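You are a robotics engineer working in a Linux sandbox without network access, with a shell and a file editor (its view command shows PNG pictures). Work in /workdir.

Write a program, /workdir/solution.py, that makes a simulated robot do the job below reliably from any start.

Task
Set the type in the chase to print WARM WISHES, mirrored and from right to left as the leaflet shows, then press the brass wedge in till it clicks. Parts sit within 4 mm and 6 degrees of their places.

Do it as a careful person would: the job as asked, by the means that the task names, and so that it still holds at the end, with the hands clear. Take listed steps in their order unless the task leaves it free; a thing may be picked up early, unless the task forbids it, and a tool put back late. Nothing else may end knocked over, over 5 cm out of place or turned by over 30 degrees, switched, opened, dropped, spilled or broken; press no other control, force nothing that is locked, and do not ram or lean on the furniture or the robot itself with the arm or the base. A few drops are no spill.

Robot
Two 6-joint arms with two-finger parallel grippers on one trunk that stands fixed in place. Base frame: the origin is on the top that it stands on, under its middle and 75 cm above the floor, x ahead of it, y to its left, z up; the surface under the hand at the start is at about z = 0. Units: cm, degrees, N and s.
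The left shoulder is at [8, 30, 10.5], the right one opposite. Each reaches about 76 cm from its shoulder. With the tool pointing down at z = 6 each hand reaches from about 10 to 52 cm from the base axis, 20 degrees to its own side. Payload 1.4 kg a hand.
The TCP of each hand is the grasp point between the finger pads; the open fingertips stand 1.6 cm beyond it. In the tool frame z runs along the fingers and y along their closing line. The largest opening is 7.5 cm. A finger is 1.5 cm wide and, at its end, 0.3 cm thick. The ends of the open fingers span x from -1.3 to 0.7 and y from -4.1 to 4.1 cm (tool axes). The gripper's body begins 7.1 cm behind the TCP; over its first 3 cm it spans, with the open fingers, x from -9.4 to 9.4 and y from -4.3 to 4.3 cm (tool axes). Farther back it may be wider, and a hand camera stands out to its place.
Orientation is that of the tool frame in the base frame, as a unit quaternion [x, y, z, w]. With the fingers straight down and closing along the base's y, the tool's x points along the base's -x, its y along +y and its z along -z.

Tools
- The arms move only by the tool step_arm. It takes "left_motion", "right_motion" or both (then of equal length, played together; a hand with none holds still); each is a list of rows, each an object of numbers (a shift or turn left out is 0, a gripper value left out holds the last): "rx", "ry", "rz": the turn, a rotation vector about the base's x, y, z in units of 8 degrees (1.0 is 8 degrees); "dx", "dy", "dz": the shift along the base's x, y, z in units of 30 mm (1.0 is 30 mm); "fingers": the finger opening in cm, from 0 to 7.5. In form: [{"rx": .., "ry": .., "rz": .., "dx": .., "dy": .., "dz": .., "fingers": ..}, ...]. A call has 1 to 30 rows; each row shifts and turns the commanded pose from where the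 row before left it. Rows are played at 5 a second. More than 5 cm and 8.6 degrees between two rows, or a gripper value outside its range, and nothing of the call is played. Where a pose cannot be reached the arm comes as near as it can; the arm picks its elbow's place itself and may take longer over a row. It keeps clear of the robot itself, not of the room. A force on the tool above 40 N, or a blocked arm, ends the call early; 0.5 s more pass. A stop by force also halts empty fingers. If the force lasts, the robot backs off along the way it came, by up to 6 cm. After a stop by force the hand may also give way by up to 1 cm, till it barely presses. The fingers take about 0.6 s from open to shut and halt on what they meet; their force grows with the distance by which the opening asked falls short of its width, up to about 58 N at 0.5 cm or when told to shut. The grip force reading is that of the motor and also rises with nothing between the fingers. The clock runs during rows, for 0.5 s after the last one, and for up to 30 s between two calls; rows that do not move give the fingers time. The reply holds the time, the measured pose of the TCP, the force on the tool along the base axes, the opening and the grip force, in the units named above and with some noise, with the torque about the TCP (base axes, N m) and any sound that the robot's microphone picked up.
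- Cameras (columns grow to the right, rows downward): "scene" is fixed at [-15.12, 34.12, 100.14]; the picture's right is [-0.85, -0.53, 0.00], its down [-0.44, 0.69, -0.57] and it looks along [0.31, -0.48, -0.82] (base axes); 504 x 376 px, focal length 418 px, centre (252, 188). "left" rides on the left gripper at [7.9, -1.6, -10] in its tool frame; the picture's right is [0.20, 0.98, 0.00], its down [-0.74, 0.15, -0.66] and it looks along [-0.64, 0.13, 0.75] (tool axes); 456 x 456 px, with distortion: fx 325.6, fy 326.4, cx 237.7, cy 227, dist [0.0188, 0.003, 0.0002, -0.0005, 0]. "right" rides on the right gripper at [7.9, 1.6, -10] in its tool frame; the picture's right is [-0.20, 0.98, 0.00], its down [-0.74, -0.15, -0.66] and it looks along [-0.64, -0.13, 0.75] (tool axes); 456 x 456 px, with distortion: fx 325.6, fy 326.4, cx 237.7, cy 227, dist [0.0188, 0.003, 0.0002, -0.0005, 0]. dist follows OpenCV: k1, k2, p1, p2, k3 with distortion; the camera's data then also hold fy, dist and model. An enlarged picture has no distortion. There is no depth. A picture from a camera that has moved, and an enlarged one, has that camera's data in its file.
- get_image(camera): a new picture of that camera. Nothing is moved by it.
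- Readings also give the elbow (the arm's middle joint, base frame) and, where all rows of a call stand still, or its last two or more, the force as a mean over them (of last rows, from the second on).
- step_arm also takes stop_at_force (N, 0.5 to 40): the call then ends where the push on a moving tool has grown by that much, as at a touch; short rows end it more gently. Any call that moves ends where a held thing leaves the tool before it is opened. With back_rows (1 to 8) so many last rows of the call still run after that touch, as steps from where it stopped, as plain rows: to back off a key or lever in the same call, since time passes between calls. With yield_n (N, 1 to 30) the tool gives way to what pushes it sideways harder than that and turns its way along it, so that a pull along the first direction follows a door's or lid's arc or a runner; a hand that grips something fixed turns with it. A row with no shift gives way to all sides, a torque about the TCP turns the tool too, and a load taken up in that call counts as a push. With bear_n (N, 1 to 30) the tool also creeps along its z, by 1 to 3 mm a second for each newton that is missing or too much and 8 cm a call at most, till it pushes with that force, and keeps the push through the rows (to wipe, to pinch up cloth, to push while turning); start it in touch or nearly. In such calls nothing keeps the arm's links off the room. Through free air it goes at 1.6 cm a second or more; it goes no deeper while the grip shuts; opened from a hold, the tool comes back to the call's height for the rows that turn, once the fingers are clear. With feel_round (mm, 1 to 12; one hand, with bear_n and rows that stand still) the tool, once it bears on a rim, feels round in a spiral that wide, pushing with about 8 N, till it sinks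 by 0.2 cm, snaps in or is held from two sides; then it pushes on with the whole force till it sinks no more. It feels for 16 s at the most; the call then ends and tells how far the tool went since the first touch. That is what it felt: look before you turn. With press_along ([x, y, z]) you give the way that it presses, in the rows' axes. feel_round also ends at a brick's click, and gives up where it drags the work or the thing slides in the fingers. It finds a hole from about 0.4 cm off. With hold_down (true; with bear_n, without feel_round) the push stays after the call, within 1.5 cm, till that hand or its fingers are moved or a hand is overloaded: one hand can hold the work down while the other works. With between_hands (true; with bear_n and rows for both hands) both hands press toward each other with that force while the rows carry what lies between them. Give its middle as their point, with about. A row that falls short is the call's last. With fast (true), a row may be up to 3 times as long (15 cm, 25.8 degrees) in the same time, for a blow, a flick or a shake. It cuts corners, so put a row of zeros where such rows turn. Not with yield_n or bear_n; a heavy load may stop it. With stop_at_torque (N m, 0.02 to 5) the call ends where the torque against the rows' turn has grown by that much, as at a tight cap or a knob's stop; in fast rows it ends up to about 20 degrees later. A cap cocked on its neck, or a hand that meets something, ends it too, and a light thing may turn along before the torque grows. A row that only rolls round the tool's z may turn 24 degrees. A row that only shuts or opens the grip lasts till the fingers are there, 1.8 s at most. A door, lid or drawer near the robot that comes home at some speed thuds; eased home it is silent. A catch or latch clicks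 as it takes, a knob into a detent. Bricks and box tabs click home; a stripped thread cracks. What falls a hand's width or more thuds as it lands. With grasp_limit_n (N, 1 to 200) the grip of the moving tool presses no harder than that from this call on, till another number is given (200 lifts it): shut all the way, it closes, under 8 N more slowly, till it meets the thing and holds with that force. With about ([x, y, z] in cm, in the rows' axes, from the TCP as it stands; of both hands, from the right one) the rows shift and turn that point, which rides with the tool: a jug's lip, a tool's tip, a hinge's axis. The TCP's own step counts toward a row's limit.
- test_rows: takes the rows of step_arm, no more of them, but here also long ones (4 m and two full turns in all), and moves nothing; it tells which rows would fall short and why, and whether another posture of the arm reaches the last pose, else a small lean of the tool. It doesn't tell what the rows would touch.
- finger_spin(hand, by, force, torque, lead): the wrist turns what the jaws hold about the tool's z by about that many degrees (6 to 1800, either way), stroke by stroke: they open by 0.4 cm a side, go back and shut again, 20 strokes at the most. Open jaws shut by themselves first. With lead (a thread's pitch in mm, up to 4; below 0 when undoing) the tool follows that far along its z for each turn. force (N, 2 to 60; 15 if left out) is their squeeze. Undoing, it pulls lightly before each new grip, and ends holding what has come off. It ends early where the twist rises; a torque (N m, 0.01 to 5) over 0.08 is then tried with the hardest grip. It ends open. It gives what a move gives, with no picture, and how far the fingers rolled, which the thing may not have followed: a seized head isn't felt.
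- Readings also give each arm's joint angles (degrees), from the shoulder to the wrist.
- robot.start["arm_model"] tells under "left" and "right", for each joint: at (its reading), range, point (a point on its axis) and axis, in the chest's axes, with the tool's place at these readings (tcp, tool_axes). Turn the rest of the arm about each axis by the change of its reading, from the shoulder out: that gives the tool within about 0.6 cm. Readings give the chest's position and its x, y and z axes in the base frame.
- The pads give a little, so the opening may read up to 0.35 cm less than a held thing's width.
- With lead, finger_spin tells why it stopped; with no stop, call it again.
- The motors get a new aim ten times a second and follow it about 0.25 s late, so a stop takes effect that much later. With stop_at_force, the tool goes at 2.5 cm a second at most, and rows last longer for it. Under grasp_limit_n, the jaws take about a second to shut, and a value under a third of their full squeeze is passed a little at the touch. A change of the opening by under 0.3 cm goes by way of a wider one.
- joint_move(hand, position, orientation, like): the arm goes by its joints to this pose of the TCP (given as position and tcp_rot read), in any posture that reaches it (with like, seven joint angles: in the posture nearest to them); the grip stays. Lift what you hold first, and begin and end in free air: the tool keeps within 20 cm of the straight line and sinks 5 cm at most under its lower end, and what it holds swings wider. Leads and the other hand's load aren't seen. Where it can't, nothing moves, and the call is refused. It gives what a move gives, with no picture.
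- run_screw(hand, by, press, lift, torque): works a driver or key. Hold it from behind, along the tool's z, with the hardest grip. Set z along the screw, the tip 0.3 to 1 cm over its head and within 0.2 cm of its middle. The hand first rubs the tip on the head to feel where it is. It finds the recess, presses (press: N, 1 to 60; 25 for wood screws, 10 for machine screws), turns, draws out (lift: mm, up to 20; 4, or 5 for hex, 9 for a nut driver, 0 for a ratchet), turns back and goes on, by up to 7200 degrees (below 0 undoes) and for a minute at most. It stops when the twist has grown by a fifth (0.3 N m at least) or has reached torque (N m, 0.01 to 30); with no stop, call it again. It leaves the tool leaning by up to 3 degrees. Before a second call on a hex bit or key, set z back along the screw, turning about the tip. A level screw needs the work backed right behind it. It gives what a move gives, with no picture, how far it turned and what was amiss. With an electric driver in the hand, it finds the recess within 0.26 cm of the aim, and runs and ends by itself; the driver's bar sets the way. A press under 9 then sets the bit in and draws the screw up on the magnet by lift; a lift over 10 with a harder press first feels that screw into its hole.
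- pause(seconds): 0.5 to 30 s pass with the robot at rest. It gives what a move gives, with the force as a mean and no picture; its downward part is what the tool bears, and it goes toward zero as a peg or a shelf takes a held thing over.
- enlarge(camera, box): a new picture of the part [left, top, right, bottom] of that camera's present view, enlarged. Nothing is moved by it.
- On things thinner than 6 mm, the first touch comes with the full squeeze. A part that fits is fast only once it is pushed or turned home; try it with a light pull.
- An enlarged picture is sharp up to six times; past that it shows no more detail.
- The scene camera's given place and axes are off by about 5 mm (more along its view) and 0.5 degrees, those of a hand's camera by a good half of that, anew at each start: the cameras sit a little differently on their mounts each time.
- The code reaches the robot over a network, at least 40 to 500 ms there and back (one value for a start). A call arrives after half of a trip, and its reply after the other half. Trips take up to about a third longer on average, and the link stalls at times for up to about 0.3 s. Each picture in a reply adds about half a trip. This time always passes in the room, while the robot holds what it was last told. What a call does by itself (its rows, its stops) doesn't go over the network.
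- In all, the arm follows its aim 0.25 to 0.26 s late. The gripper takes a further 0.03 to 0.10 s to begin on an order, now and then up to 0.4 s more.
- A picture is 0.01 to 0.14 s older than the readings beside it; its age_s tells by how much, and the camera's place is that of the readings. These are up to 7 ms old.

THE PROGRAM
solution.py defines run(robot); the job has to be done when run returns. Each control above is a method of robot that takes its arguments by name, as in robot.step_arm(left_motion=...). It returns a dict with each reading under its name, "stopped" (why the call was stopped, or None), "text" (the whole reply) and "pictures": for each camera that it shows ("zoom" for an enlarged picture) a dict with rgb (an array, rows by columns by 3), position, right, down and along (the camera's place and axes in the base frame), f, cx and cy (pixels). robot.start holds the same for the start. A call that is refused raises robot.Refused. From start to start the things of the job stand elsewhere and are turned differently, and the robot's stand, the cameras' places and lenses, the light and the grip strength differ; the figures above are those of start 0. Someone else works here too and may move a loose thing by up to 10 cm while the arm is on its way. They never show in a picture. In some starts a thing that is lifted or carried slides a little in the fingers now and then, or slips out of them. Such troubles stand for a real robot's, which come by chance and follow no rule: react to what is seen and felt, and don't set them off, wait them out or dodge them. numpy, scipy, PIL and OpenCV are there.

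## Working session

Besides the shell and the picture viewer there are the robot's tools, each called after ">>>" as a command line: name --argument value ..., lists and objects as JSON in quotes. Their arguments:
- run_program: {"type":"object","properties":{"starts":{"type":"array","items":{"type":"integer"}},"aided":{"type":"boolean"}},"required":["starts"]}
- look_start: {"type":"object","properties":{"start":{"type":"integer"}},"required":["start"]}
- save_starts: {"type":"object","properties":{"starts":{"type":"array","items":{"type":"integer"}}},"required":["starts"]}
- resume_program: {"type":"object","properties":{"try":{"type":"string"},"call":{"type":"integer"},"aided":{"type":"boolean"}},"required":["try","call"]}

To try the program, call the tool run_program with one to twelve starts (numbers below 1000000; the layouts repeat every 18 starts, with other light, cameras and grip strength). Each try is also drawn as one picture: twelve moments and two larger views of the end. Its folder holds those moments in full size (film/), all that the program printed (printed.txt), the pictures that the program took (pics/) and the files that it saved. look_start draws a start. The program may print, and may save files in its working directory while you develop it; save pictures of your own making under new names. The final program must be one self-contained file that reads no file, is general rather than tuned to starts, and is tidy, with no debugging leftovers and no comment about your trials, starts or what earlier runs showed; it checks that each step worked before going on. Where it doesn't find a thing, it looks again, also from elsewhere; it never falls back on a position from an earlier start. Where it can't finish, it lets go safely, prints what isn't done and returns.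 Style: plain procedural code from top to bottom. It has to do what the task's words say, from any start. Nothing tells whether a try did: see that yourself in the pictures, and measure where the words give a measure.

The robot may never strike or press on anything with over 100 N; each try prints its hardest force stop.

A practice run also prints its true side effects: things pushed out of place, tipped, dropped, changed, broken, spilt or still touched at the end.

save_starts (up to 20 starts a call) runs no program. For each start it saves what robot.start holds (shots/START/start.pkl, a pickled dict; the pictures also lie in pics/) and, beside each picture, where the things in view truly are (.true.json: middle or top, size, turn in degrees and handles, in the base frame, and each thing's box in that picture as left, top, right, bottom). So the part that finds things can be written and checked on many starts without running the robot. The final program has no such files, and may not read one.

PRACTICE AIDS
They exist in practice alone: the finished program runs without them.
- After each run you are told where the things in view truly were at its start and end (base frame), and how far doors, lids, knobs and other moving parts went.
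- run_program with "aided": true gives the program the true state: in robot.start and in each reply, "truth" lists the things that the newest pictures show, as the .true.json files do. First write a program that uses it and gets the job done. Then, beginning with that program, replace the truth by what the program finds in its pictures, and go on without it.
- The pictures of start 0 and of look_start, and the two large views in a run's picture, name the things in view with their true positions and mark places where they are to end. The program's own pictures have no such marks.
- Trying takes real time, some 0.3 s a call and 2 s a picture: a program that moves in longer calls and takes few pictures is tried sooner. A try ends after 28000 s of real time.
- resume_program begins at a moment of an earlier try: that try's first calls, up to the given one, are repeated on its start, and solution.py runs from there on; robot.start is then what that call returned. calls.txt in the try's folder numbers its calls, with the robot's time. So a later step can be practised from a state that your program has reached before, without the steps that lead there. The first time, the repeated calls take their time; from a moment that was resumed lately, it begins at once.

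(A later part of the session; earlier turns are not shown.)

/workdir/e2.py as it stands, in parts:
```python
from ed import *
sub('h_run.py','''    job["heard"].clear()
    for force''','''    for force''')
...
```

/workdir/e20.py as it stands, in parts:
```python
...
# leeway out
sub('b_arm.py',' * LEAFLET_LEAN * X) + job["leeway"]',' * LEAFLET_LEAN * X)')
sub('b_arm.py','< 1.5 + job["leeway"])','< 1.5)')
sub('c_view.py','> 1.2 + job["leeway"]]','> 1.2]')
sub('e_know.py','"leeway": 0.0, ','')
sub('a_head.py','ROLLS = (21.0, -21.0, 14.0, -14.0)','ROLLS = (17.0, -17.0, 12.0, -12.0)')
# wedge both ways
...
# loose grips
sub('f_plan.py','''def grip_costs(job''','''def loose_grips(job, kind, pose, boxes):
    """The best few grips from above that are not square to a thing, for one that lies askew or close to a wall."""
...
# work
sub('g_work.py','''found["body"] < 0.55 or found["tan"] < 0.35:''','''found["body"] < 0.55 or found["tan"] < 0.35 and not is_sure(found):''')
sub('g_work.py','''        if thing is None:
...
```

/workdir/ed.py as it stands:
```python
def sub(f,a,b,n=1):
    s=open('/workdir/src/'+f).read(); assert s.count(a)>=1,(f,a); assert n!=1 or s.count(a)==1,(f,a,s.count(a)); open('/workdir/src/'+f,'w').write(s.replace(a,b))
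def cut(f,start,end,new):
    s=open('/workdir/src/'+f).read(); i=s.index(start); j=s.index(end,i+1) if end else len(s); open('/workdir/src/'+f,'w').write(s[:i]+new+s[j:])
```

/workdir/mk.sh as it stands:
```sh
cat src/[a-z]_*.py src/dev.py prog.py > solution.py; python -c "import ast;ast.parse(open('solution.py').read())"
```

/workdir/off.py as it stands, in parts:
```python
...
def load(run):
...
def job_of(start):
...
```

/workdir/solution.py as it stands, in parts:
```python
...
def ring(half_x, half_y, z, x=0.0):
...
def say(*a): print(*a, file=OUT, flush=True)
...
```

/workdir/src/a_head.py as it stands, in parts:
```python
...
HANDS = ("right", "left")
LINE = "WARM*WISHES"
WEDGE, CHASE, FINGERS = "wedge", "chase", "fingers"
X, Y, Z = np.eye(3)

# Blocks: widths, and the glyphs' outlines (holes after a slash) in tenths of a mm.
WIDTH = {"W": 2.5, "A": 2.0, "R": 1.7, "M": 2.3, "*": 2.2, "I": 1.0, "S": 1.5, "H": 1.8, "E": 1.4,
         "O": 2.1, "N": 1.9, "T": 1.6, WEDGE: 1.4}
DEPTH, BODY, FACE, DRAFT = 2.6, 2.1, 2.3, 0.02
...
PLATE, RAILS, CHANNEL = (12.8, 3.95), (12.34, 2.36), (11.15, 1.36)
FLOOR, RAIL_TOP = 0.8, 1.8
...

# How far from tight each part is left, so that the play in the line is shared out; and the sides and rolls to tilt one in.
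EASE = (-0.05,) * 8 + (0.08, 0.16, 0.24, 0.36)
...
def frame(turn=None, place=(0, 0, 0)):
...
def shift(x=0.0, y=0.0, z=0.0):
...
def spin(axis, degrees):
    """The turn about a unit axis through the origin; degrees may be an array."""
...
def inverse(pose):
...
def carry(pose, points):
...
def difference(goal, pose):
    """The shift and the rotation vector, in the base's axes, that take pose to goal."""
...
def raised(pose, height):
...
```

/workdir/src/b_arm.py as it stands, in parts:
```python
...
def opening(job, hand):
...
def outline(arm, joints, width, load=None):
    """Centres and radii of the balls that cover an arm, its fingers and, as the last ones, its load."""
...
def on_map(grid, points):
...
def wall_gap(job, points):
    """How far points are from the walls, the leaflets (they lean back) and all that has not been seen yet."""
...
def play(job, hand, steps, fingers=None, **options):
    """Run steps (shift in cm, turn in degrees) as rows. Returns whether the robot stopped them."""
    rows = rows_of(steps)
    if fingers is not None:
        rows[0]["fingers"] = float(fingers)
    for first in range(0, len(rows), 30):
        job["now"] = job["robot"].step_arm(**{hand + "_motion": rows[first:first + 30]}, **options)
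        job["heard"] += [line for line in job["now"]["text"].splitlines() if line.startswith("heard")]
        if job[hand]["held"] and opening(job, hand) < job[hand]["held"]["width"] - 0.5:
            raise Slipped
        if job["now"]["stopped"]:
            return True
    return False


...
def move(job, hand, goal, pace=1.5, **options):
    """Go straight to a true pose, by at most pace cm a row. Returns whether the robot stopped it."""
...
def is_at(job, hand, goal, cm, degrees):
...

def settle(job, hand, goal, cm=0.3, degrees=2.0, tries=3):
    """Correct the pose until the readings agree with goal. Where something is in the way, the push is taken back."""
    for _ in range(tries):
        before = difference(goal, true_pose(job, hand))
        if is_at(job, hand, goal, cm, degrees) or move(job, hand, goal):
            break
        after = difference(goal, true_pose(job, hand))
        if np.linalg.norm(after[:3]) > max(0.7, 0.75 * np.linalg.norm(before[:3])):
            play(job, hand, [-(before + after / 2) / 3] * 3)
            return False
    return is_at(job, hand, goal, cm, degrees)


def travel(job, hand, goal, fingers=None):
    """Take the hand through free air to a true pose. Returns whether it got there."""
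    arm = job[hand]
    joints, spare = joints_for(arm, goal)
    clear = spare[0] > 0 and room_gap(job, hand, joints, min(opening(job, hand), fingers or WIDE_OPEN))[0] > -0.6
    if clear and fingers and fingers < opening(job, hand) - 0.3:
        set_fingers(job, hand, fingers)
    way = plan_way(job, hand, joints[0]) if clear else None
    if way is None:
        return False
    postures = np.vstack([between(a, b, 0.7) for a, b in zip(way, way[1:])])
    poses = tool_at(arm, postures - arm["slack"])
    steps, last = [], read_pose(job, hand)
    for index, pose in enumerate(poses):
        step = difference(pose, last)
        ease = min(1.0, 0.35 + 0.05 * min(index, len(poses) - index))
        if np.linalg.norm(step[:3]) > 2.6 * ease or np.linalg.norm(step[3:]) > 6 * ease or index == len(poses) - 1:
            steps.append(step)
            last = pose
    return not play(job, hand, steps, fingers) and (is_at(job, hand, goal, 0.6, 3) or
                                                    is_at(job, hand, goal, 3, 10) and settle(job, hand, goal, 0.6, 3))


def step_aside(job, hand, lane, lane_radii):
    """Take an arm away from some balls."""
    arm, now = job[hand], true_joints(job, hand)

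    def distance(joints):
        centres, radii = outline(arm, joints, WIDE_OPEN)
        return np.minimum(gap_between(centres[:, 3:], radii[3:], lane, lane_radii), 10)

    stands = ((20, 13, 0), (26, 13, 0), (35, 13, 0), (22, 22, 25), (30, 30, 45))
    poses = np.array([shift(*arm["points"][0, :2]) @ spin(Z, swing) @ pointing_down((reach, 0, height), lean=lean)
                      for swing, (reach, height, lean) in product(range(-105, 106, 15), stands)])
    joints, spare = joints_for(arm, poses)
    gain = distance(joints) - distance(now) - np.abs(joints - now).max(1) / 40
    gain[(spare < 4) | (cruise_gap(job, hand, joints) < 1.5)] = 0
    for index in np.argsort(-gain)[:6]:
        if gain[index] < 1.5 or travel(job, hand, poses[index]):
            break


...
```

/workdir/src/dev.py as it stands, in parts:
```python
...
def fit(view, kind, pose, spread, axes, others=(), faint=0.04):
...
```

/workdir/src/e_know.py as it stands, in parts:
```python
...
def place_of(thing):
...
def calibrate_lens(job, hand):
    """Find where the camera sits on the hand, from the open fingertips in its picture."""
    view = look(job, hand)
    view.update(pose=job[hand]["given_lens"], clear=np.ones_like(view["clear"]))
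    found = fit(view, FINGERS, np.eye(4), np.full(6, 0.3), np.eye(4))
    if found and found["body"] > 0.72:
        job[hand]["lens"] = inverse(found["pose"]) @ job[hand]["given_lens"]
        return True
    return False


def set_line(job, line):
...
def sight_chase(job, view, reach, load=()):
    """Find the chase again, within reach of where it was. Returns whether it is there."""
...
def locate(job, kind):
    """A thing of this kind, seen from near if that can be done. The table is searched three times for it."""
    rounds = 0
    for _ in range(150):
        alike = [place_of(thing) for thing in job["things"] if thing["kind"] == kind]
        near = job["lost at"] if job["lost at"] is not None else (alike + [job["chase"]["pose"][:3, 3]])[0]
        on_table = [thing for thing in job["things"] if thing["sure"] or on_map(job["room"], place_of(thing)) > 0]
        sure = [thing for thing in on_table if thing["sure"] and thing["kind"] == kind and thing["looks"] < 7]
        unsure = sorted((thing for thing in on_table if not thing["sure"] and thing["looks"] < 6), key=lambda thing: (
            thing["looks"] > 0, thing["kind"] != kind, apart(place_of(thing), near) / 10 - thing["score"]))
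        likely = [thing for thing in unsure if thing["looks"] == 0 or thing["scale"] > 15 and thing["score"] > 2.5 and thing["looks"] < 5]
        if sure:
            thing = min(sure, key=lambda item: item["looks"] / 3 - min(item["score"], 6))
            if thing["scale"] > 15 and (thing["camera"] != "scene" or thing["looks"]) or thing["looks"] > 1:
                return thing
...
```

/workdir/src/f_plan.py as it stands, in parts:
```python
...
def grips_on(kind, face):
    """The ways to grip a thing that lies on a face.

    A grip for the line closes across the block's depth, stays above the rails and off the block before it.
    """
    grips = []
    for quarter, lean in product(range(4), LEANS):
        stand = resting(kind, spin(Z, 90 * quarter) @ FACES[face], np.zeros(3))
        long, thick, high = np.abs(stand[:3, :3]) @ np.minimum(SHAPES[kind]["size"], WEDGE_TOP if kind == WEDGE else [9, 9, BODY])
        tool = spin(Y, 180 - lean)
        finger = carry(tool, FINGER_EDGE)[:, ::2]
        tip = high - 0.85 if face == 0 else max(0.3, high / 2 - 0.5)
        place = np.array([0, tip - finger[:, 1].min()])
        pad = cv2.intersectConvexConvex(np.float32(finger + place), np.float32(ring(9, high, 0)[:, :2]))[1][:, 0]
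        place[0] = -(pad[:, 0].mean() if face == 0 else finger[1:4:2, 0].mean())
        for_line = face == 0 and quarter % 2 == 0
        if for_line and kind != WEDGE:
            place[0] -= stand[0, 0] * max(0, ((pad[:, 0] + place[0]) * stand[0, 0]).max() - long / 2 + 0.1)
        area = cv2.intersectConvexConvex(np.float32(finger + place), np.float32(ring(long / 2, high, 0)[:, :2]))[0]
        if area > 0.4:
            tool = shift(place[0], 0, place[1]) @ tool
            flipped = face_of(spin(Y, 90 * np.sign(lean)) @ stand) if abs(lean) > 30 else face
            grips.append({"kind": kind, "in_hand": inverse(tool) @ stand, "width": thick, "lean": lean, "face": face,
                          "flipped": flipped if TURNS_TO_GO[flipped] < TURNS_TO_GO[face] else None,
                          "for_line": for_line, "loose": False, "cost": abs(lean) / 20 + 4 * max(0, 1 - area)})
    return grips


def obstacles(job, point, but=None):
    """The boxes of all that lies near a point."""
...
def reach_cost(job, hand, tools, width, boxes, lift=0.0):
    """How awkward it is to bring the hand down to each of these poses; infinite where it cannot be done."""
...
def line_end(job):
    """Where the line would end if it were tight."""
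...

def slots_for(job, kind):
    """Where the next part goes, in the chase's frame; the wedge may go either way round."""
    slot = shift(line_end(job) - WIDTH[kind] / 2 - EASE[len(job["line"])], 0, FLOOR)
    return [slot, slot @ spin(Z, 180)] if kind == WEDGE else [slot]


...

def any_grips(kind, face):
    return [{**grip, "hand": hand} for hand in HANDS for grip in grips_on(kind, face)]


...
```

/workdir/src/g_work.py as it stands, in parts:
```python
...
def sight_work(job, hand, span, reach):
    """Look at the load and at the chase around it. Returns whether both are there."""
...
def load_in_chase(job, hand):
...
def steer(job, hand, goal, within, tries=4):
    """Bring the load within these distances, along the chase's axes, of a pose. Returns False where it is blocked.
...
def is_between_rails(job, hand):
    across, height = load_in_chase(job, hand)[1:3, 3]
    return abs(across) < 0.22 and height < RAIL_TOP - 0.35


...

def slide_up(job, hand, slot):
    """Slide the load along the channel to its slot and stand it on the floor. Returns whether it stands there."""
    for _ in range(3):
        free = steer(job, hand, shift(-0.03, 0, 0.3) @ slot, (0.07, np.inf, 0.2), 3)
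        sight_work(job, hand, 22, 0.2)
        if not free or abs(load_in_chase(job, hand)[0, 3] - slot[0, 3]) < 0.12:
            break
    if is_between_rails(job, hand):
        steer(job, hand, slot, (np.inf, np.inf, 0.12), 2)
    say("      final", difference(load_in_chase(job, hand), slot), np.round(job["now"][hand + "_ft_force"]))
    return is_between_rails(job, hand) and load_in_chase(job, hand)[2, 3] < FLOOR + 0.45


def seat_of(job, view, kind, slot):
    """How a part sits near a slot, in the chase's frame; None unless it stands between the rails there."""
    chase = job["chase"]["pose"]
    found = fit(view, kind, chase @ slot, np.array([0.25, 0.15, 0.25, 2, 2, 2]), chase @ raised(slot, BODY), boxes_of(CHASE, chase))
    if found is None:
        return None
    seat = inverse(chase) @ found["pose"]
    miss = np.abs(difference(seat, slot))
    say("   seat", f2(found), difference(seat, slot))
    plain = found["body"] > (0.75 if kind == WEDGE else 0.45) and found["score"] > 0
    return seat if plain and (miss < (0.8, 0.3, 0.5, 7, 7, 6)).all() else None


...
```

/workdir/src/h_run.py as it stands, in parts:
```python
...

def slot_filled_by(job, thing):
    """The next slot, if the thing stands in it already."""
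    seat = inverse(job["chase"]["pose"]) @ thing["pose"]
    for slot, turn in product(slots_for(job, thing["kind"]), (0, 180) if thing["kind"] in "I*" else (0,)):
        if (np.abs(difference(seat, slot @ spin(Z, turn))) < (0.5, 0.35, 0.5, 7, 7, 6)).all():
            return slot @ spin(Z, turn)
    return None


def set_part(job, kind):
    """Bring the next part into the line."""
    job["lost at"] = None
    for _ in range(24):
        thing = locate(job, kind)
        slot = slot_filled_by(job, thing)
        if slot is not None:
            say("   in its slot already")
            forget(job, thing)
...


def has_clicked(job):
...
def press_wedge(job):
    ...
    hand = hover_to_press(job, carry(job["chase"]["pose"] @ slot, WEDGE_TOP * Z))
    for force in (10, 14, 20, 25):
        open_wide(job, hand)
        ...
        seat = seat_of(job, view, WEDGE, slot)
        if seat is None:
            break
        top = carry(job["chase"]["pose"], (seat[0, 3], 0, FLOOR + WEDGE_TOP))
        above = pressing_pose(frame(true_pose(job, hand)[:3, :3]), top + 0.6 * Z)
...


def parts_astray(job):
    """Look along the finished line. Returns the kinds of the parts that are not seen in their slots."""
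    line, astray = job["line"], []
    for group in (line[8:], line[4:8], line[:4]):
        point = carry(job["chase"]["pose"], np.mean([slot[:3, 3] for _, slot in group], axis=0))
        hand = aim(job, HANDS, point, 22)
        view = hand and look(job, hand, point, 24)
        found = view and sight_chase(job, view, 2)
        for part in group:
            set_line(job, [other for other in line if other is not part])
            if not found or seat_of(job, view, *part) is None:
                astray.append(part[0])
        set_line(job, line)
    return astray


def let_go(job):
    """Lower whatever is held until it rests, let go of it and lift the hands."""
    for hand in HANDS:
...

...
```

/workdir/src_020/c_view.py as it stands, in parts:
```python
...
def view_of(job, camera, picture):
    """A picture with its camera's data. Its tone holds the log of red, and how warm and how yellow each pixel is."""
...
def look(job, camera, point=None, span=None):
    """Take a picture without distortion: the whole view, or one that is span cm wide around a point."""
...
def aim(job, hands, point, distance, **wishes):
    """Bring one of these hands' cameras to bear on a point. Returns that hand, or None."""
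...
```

View /workdir/runs/024_start10/pics/000_scene.png

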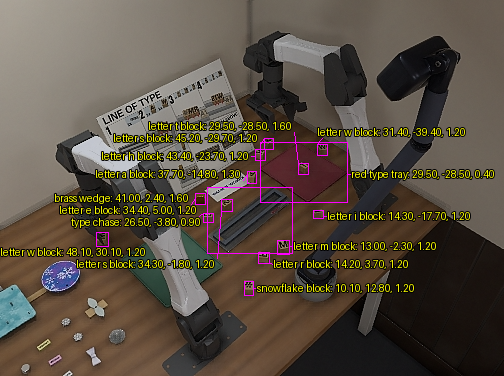

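```bash
cd /workdir
cat > e1.py <<'EOF'
from ed import *
cut('a_head.py','# How far from tight','ROLLS =','''# For each part: how far from tight it is set, so that the play in the line is shared out, and the last push along the
# channel that brings it into touch with the part before it or, for the wedge, with the far end.
EASE = (0.0,) * 9 + (0.13, 0.22, 0.45)
NUDGE = (0.35,) * 9 + (0.0, 0.0, -0.35)

# The sides and the rolls with which a part is tilted in between the rails.
''')
sub('a_head.py','WEDGE, CHASE, FINGERS = "wedge", "chase", "fingers"\n','WEDGE, CHASE, FINGERS = "wedge", "chase", "fingers"\nEITHER_WAY = ("I", "*", WEDGE)\n')
sub('f_plan.py','tip = high - 0.85 if face == 0 else','tip = high - (1.45 if kind == WEDGE else 0.85) if face == 0 else')
sub('f_plan.py','''        pad = cv2.intersectConvexConvex(np.float32(finger + place), np.float32(ring(9, high, 0)[:, :2]))[1][:, 0]
''','''        pad, low = (cv2.intersectConvexConvex(np.float32(finger + place), np.float32(ring(9, top, 0)[:, :2]))[1][:, 0]
                    for top in (high, BODY))
''')
sub('f_plan.py','''        if for_line and kind != WEDGE:
            place[0] -= stand[0, 0] * max(0, ((pad[:, 0] + place[0])''','''        if for_line:
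            place[0] -= stand[0, 0] * max(0, ((low[:, 0] + place[0])''')
cut('f_plan.py','def slots_for','def any_grips','''def next_slot(job, kind):
    """Where the next part goes, in the chase's frame."""
    return shift(line_end(job) - WIDTH[kind] / 2 - EASE[len(job["line"])], 0, FLOOR)


def entry_of(kind, slot):
    """Where a part goes down between the rails: clear of the part before it and of the far end."""
    behind = slot[0, 3] - WIDTH[kind] / 2 + CHANNEL[0]
    return shift(0.08 if kind == WEDGE else -min(1.2, behind / 2)) @ slot


def line_grips(job, kind):
    """The grips with which a part can be set into its slot, each with its hand, its slot and its cost."""
    slot, options = next_slot(job, kind), [grip for grip in grips_on(kind, 0) if grip["for_line"]]
    pose, grips = job["chase"]["pose"] @ entry_of(kind, slot), []
    tools = np.array([pose @ inverse(grip["in_hand"]) for grip in options])
    for hand in HANDS:
        costs = reach_cost(job, hand, tools, DEPTH + 0.8, obstacles(job, pose[:3, 3]), 0.35)
        grips += [{**grip, "hand": hand, "slot": slot, "cost": grip["cost"] + cost + max(0, abs(grip["lean"]) - 26) / 2.5}
                  for grip, cost in zip(options, costs) if cost < np.inf]
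    if kind in EITHER_WAY:
        grips += [{**grip, "in_hand": grip["in_hand"] @ spin(Z, 180), "slot": slot @ spin(Z, 180)} for grip in grips]
    return grips


''')
cut('g_work.py','def slide_up','def seat_of','''def slide_up(job, hand, slot):
    """Slide the load along the channel to its slot and stand it on the floor. Returns whether it stands there."""
    for _ in range(3):
        free = steer(job, hand, raised(slot, 0.3), (0.07, np.inf, 0.2), 3)
        sight_work(job, hand, 22, 0.2)
        if not free or abs(load_in_chase(job, hand)[0, 3] - slot[0, 3]) < 0.12:
            break
    if free and is_between_rails(job, hand):
        steer(job, hand, shift(NUDGE[len(job["line"])], 0, 0.2) @ slot, (0.1, np.inf, 0.25), 2)
    if is_between_rails(job, hand):
        steer(job, hand, slot, (np.inf, np.inf, 0.12), 2)
    say("      final", difference(load_in_chase(job, hand), slot), np.round(job["now"][hand + "_ft_force"]))
    return is_between_rails(job, hand) and load_in_chase(job, hand)[2, 3] < FLOOR + 0.45


''')
cut('h_run.py','def slot_filled_by','def set_part','''def slot_filled_by(job, thing):
    """The next slot, if the thing stands in it already; the wedge must also have clicked."""
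    kind, seat = thing["kind"], inverse(job["chase"]["pose"]) @ thing["pose"]
    for turn in (0, 180) if kind in EITHER_WAY else (0,):
        slot = next_slot(job, kind) @ spin(Z, turn)
        if (np.abs(difference(seat, slot)) < (0.4, 0.35, 0.5, 7, 7, 6)).all() and (kind != WEDGE or has_clicked(job)):
            return slot
    return None


''')
sub('h_run.py','''        if seat is None:
            break
''','''        if seat is None or force > 10 and seat[0, 3] - slot[0, 3] > 0.2:
            break
''')
sub('h_run.py','for force in (10, 14, 20, 25):','for force in (10, 14, 20):')
EOF
python e1.py && sh mk.sh && grep -n "slots_for" solution.py; grep -B3 -A22 "===== I.*left" runs/023_start51/out.txt | cut -c1-120 | sed -n '8,40p'; grep MISSED runs/023_start51/out.txt; ls runs/023_start48/pics | head -8
```

```text
   closed 2.47 51.2
   load sight 0.67 body 0.77 ink 0.55 score 3.39 [-0.08 -0.08 -0.08  0.12  1.71  0.01] False
   chase 2 sight 0.60 body 0.71 ink 0.67 score 28.49 [ 0.05 -0.03  0.    0.12 -0.05  0.23]
   rolls [37.69 20.84 48.63 25.91 45.08] [0.13 0.62 0.66 0.67 0.7 ] [1.85 1.98 2.   2.11]
      steer [  0.06  -0.54   0.8  -16.7    1.04   0.1 ] [ 3. -5.  2.]
      steer [-0.06  0.06  0.08 -0.32 -0.5  -0.17] [ 4. -8.  1.]
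   load sight 0.70 body 0.76 ink 0.75 score 4.32 [-0.29  0.03  0.34  0.31  5.44 -0.14] True
   chase 0.25 sight 0.34 body 0.66 ink 0.23 score 15.80 [ 0.13  0.1   0.06 -0.17  0.07 -0.26]
      steer [ 0.12  0.09  0.88 -0.38  2.97  1.27] [ 4. -8.  1.]
      steer [ 0.05 -0.03 -0.07  0.31  0.11  0.09] [-0. -1. -0.]
      steer [0.05 0.05 0.76 0.31 0.11 0.09] [-0. -1. -0.]
      steer [-0.01 -0.01  0.23  0.09 -0.23 -0.24] [-0. -1.  0.]
      steer [ 0.07  0.02  0.23  0.15 -0.35 -0.17] [-0.  1. -0.]
      follow 0.44 [ 0.07  0.02  0.23  0.15 -0.35 -0.17] [-0.  1. -0.]
      follow 0.22 [ 0.02  0.08 -0.04  0.16 -0.15 -0.22] [ 0. -1.  0.]
      follow 0.15 [ 0.05  0.29 -0.04  0.25 -0.26 -0.22] [ 0.  1. -1.]
      follow 0.15 [ 0.05  0.57 -0.01  0.8  -0.28  0.11] [ 2. -2.  0.]
      follow 0.08 [ 0.05  0.76  0.23  1.88 -0.44  0.36] [-1.  3.  0.]
      follow 0.06 [ 0.01  0.74  0.18  1.8  -0.38  0.59] [-3.  6. -2.]
   MISSED -17.0 [ 0.07 -0.55  0.76]
   MISSED -17.0 [1.25 0.28 0.31]
   MISSED -17.0 [ 0.34 -0.34  0.71]
   MISSED 17.0 [1.34 0.27 0.09]
   MISSED 17.0 [1.28 0.3  0.07]
000_left.json
000_left.png
000_right.json
000_right.png
000_scene.json
000_scene.png
001_zoom.json
001_zoom.png
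```

```bash
cd /workdir && python - <<'EOF'
from ed import *
sub('g_work.py','''    return abs(across) < 0.22 and height < RAIL_TOP - 0.35
''','''    return abs(across) < 0.22 and height < RAIL_TOP - 0.35 or abs(across) < 0.42 and height < FLOOR + 0.35
''')
EOF
grep -n "" runs/023_start48/out.txt | head -12 | cut -c1-140; python - <<'EOF'
import cv2,glob,numpy as np
fs=sorted(glob.glob('/workdir/runs/023_start48/pics/*zoom.png'))[:4]
ims=[cv2.resize((255*(cv2.imread(f)/255.)**.6).astype(np.uint8),(340,340)) for f in (fs[0],fs[2],fs[3])]
cv2.imwrite('/workdir/pics/a.png',np.hstack(ims))
EOF
```

```text
1:lens failed right
2:lens failed right
3:lens failed right
4:chase [29.07 -1.27 -0.12] AWRHW?SST*M??EI
5:   examine W [ 3.77 10.46  1.18] 9.427440676061698 8.955291545376584
6:   examine W [16.96 -9.2   0.87] 12.794244204744036 8.862391412931915
7:===== W 21 right 0  cam -1.0 face 0 [3.29 8.96 1.45] (array([11.5, -0.5]), 0) 38
8:   sight W sight 1.00 body 0.86 ink 0.82 like 0.87 score 13.13 tan 0.68 brass 0.00 [-0.11 -0.41  0.11  0.15  0.05 -0.73]
9:   sight W sight 1.00 body 0.79 ink 0.79 like 0.88 score 11.08 tan 0.70 brass 0.00 [ 0.19  0.03 -0.04  0.16 -0.02 -0.14]
10:   at [ 0.04 -0.07  0.09  0.1  -0.09 -0.18]
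11:   closed 2.38 54.1
12:   load sight 0.74 body 0.70 ink 0.53 score 3.47 [-0.09  0.22  0.04  0.56  1.47  0.26] True
```

View /workdir/pics/a.png

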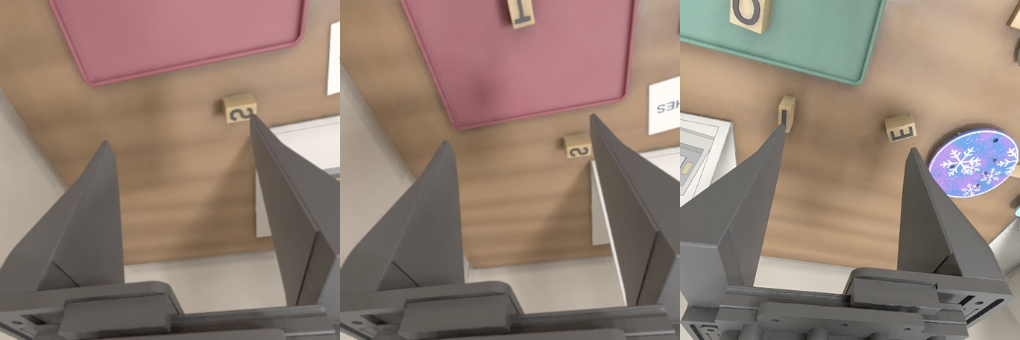

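>>> save_starts --starts '[48]'

```text
shots/48: start.pkl, pics/000_scene.true.json, pics/000_right.true.json, pics/000_left.true.json
```

```bash
cd /workdir && cat > t40.py <<'EOF'
from off import *
import json
start=pickle.load(open('shots/48/start.pkl','rb')); job=job_of(start)
fs=sorted(glob.glob('runs/023_start48/pics/*zoom.png'))[:4]
for f,hand in zip(fs,['right']*3+['left']):
    j=json.load(open(f[:-3]+'json')); j=j.get('camera',j) if isinstance(j.get('camera'),dict) else j
    p={**j,'rgb':cv2.imread(f)[...,::-1]}
    view=view_of(job,hand,p); view.update(pose=job[hand]["given_lens"], clear=np.ones_like(view["clear"]))
    for sp in ([.3]*6,[.3,.3,.3,.6,.6,.6],[.5,.5,.5,.5,.5,.5]):
        r=fit(view,FINGERS,np.eye(4),np.array(sp),np.eye(4)); print(hand,sp[0],sp[3],r and (round(r['body'],2),difference(r['pose'],np.eye(4))))
EOF
python t40.py
```

```text
right 0.3 0.3 (np.float64(0.67), array([ 0.39,  0.03,  0.02,  0.02,  0.02, -0.04]))
right 0.3 0.6 (np.float64(0.67), array([ 0.39,  0.03,  0.01,  0.  ,  0.06, -0.08]))
right 0.5 0.5 (np.float64(0.94), array([ 0.72,  0.29, -0.57,  0.03, -0.04,  0.  ]))
right 0.3 0.3 (np.float64(0.66), array([ 0.38,  0.02,  0.04,  0.06,  0.02, -0.07]))
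right 0.3 0.6 (np.float64(0.67), array([ 0.38,  0.01,  0.06,  0.17,  0.02, -0.23]))
right 0.5 0.5 (np.float64(0.94), array([ 0.72,  0.29, -0.58,  0.03, -0.02, -0.02]))
right 0.3 0.3 (np.float64(0.64), array([ 0.32, -0.02,  0.12, -0.  ,  0.03, -0.04]))
right 0.3 0.6 (np.float64(0.64), array([ 0.32, -0.03,  0.12, -0.02,  0.1 , -0.14]))
right 0.5 0.5 (np.float64(0.93), array([ 0.72,  0.29, -0.58,  0.06, -0.05, -0.02]))
left 0.3 0.3 (np.float64(0.92), array([-0.45, -0.34,  0.41, -0.12, -0.01,  0.17]))
left 0.3 0.6 (np.float64(0.93), array([-0.45, -0.33,  0.41, -0.17, -0.05,  0.34]))
left 0.5 0.5 (np.float64(0.93), array([-0.45, -0.34,  0.41, -0.2 , -0.04,  0.26]))
```

```bash
cd /workdir && python - <<'EOF'
from ed import *
sub('e_know.py','''    found = fit(view, FINGERS, np.eye(4), np.full(6, 0.3), np.eye(4))
''','''    fits = [fit(view, FINGERS, np.eye(4), np.repeat([cm, 0.3], 3), np.eye(4)) for cm in (0.3, 0.5, 0.8)]
    found = max(filter(None, fits), key=lambda item: item["body"], default=None)
''')
EOF
sh mk.sh; grep -B4 -A8 "# 189" runs/023_start45/out.txt | cut -c1-230; echo; grep -B3 -A8 "# 67 " runs/023_start43/out.txt | cut -c1-260; echo; tail -22 runs/023_start47/out.txt | grep -E "seat|chase [0-9]" | cut -c1-100; grep -E "no plan|search|examine" runs/023_start46/out.txt | sed -n '8,32p' | cut -c1-80
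```

```text
      led [  0.7    0.07  -0.07   0.42 -17.17   0.25] [-2. -0. -0.]
      steer [  0.7    0.07  -0.32   0.42 -17.17   0.25] [-2. -0. -0.]
      steer [-0.01  0.04 -0.03 -0.23 -1.02  0.27] [-1.  1. -1.]
      steer [-1.18  0.04 -0.08 -0.23 -1.02  0.27] [-1.  1. -1.]
   # 189 step_arm None ['right hand out of reach, approached as far as the arm can: row 1 (row 1: joint 6 at its end (1 is at the shoulder); short by 0.5 cm and 1.0 degrees)']
      steer [-1.17  0.05 -0.08 -0.12 -1.2   0.12] [-1.  1. -0.]
   # 190 step_arm None ['right hand out of reach, approached as far as the arm can: row 2 (row 2: joint 6 at its end (1 is at the shoulder); short by 0.6 cm and 1.0 degrees)']
      steer [-1.    0.08 -0.04 -0.13 -0.91 -0.05] [-2.  1. -0.]
      blocked [ 0.08 -2.27  0.06]
   load sight 0.42 body 0.81 ink 0.00 score 2.95 [-0.02 -0.01 -0.12  0.62 -4.1   0.17] True
   chase 0.2 sight 0.61 body 0.70 ink 0.00 score 16.68 [-0.12  0.09  0.11  0.76  0.08 -0.34]
      steer [-2.35  0.06  0.16 -0.86  3.04 -0.69] [ 2. -2. -0.]
      steer [-2.57  0.05  0.14 -0.08  0.59 -0.23] [-4. -0. -1.]

      steer [-0.03  0.01  0.42  0.02 -0.16 -0.2 ] [ 5. -9.  1.]
      steer [-0.05 -0.01  0.1   0.12 -0.01  0.15] [ 2. -4.  2.]
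      final [-0.05 -0.01  0.1   0.12 -0.01  0.15] [ 2. -4.  2.]
   # 67 step_arm None ["left hand out of reach, approached as far as the arm can: row 6 (row 6: the arm can't take that pose from this posture; short by 1.0 cm and 0.0 degrees)"]
   chase 0.4 sight 0.21 body 0.72 ink 0.00 score 9.71 [ 0.32  0.2   0.02  0.18 -0.36 -0.18]
   seat sight 1.00 body 0.86 ink 0.61 score 10.02 [-0.07  0.04  0.06  0.7   0.55  0.76]
TRUE chase [26.0, -12.2, 0.9] -89.0:  W(9.8,0.0,2.0,y0,t0)
   examine A [  4.93 -42.53   0.78] 7.6455279477582385 10.757433536940725
   # 70 step_arm None ['right hand out of reach, approached as far as the arm can: row 10 (row 10: the arm would meet the other arm; short by 0.5 cm and 1.0 degrees)']
   # 71 step_arm None ['right hand out of reach, approached as far as the arm can: row 1 (row 1: the arm would meet the other arm; short by 1.0 cm and 1.0 degrees)']
   no plan A [  5.26 -43.24   0.3 ]
   search [  5. -43.   0.]

   chase 2 sight 0.47 body 0.71 ink 0.60 score 16.45 [ 0.08 -0.11 -0.16  0.14 -0.12 -0.65]
   chase 0.4 sight 0.50 body 0.63 ink 0.56 score 10.88 [ 0.01  0.03  0.01  0.22 -0.11  0.18]
   seat sight 0.80 body 0.92 ink 0.00 score 7.39 [ 0.16 -0.03  0.21 -0.2   0.35 -0.93]
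   chase 2 sight 0.61 body 0.66 ink 0.67 score 17.35 [ 0.06  0.12 -0.23  0.07  0.82 -0.05]
   seat sight 0.81 body 0.53 ink 0.86 score 4.54 [ 0.05 -0.03  0.08 -0.95  0.53 -1.35]
   seat sight 0.77 body 0.61 ink 0.92 score 5.39 [ 0.12 -0.04  0.03 -0.81 -0.38  0.2 ]
   seat sight 0.84 body 0.61 ink 0.87 score 5.11 [-0.01 -0.02  0.15 -0.86  1.18  0.33]
   seat sight 0.79 body 0.82 ink 0.00 score 5.43 [ 0.09 -0.02  0.1   0.12  0.3  -2.  ]
   chase 2 sight 0.72 body 0.76 ink 0.68 score 36.08 [-0.08  0.   -0.01 -0.05 -0.51  0.1 ]
   seat sight 0.67 body 0.47 ink 0.78 score 3.54 [ 0.08  0.07 -0.1   0.53 -0.39  0.1 ]
   seat sight 0.83 body 0.57 ink 0.79 score 6.03 [ 0.07 -0.05  0.31  0.07  2.16 -0.28]
   seat sight 0.67 body 0.70 ink 0.66 score 3.19 [-0.03 -0.04 -0.05  2.26  0.32 -0.2 ]
   seat sight 0.81 body 0.51 ink 0.86 score 3.55 [ 0.03 -0.02  0.03 -0.37 -0.69 -0.43]
   chase 2 sight 0.91 body 0.73 ink 0.65 score 42.29 [-0.41  0.01 -0.19  0.09 -0.27 -0.11]
   seat sight 0.74 body 0.55 ink 0.53 score 1.40 [ 0.46 -0.11 -0.45 -0.44 -1.07  0.29]
   seat sight 0.55 body 0.51 ink 0.85 score 3.30 [ 0.51 -0.   -0.05 -0.71 -0.86  0.35]
   seat sight 0.57 body 0.69 ink 0.07 score -1.90 [ 0.1  -0.1  -0.2   0.57 -0.04 -0.41]
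   seat sight 0.83 body 0.55 ink 0.77 score 5.19 [ 0.44 -0.02  0.1  -0.05  1.19  0.15]
   examine unsure E [31.4  40.73  0.54] 5.975649109689764 1
   search [ 45. -38.   0.]
   examine W [ 69.36 -24.94   0.96] 5.217431043200797 10.57633509989329
   no plan W [ 69.23 -24.96   1.06]
   search [ 65.5 -37.    0. ]
   no plan W [ 69.23 -24.96   1.06]
   no plan W [ 69.32 -25.01   0.96]
   no plan W [ 69.26 -24.98   1.03]
   no plan W [ 69.27 -24.99   1.01]
   no plan W [ 69.33 -25.01   0.95]
   no plan W [ 69.27 -24.98   1.02]
   search [44. 30.  0.]
   examine W [48.69 30.31  1.17] 14.284787755885281 10.90161908642929
   examine I [ 14.89 -17.73   1.03] 5.112126757384487 10.578843038748063
   examine S [ 45.25 -30.23   0.94] 7.069550774660326 8.351048326186824
   examine H [ 43.02 -24.54   1.12] 7.015438733505892 8.60473193962473
```

```bash
cd /workdir && cat > e1.py <<'EOF'
from ed import *
sub('b_arm.py','''        if job["now"]["stopped"]:
''','''        if job["now"]["stopped"] or "out of reach" in job["now"]["text"]:
''')
sub('b_arm.py','Returns whether the robot stopped them.','Returns whether the robot stopped them short.')
sub('b_arm.py','tries=3):\n    """Correct','tries=3, **options):\n    """Correct')
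sub('b_arm.py','or move(job, hand, goal):\n            break','or move(job, hand, goal, **options):\n            break')
cut('b_arm.py','    return not play(job, hand, steps, fingers) and','def step_aside','''    centres, radii = outline(arm, postures[-1], opening(job, hand))
    wary = {"stop_at_force": 20} if (wall_gap(job, centres[0, 4:]) - radii[4:]).min() < 4 else {}
    quick = max(0, len(steps) - 8) if wary else len(steps)
    if play(job, hand, steps[:quick], fingers) and job["now"]["stopped"] or play(job, hand, steps[quick:], fingers, **wary):
        return False
    return is_at(job, hand, goal, 0.6, 3) or is_at(job, hand, goal, 3, 10) and settle(job, hand, goal, 0.6, 3, **wary)


''')
sub('b_arm.py','''    if fingers is not None:
        rows[0]''','''    if rows and fingers is not None:
        rows[0]''')
sub('e_know.py','''if thing["sure"] or on_map(job["room"], place_of(thing)) > 0]''','''if on_map(job["room"], place_of(thing)) > -4 * thing["sure"]]''')
cut('h_run.py','def parts_astray','def let_go','''def parts_astray(job):
    """Look along the finished line, twice where need be. Returns the kinds of the parts that are not seen in their slots."""
    line, unseen = job["line"], set(range(len(job["line"])))
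    for slant, first in product((15, 30), (8, 4, 0)):
        group = unseen & set(range(first, first + 4))
        point = carry(job["chase"]["pose"], line[first + 2][1][:3, 3])
        hand = group and aim(job, HANDS, point, 22, slant=slant)
        view = hand and look(job, hand, point, 24)
        if view and sight_chase(job, view, 2):
            for index in group:
                set_line(job, line[:index] + line[index + 1:])
                if seat_of(job, view, *line[index]) is not None:
                    unseen.remove(index)
            set_line(job, line)
    return [line[index][0] for index in sorted(unseen)]


''')
EOF
python e1.py && sh mk.sh && python -c "import solution"
```

```text
(no output)
```

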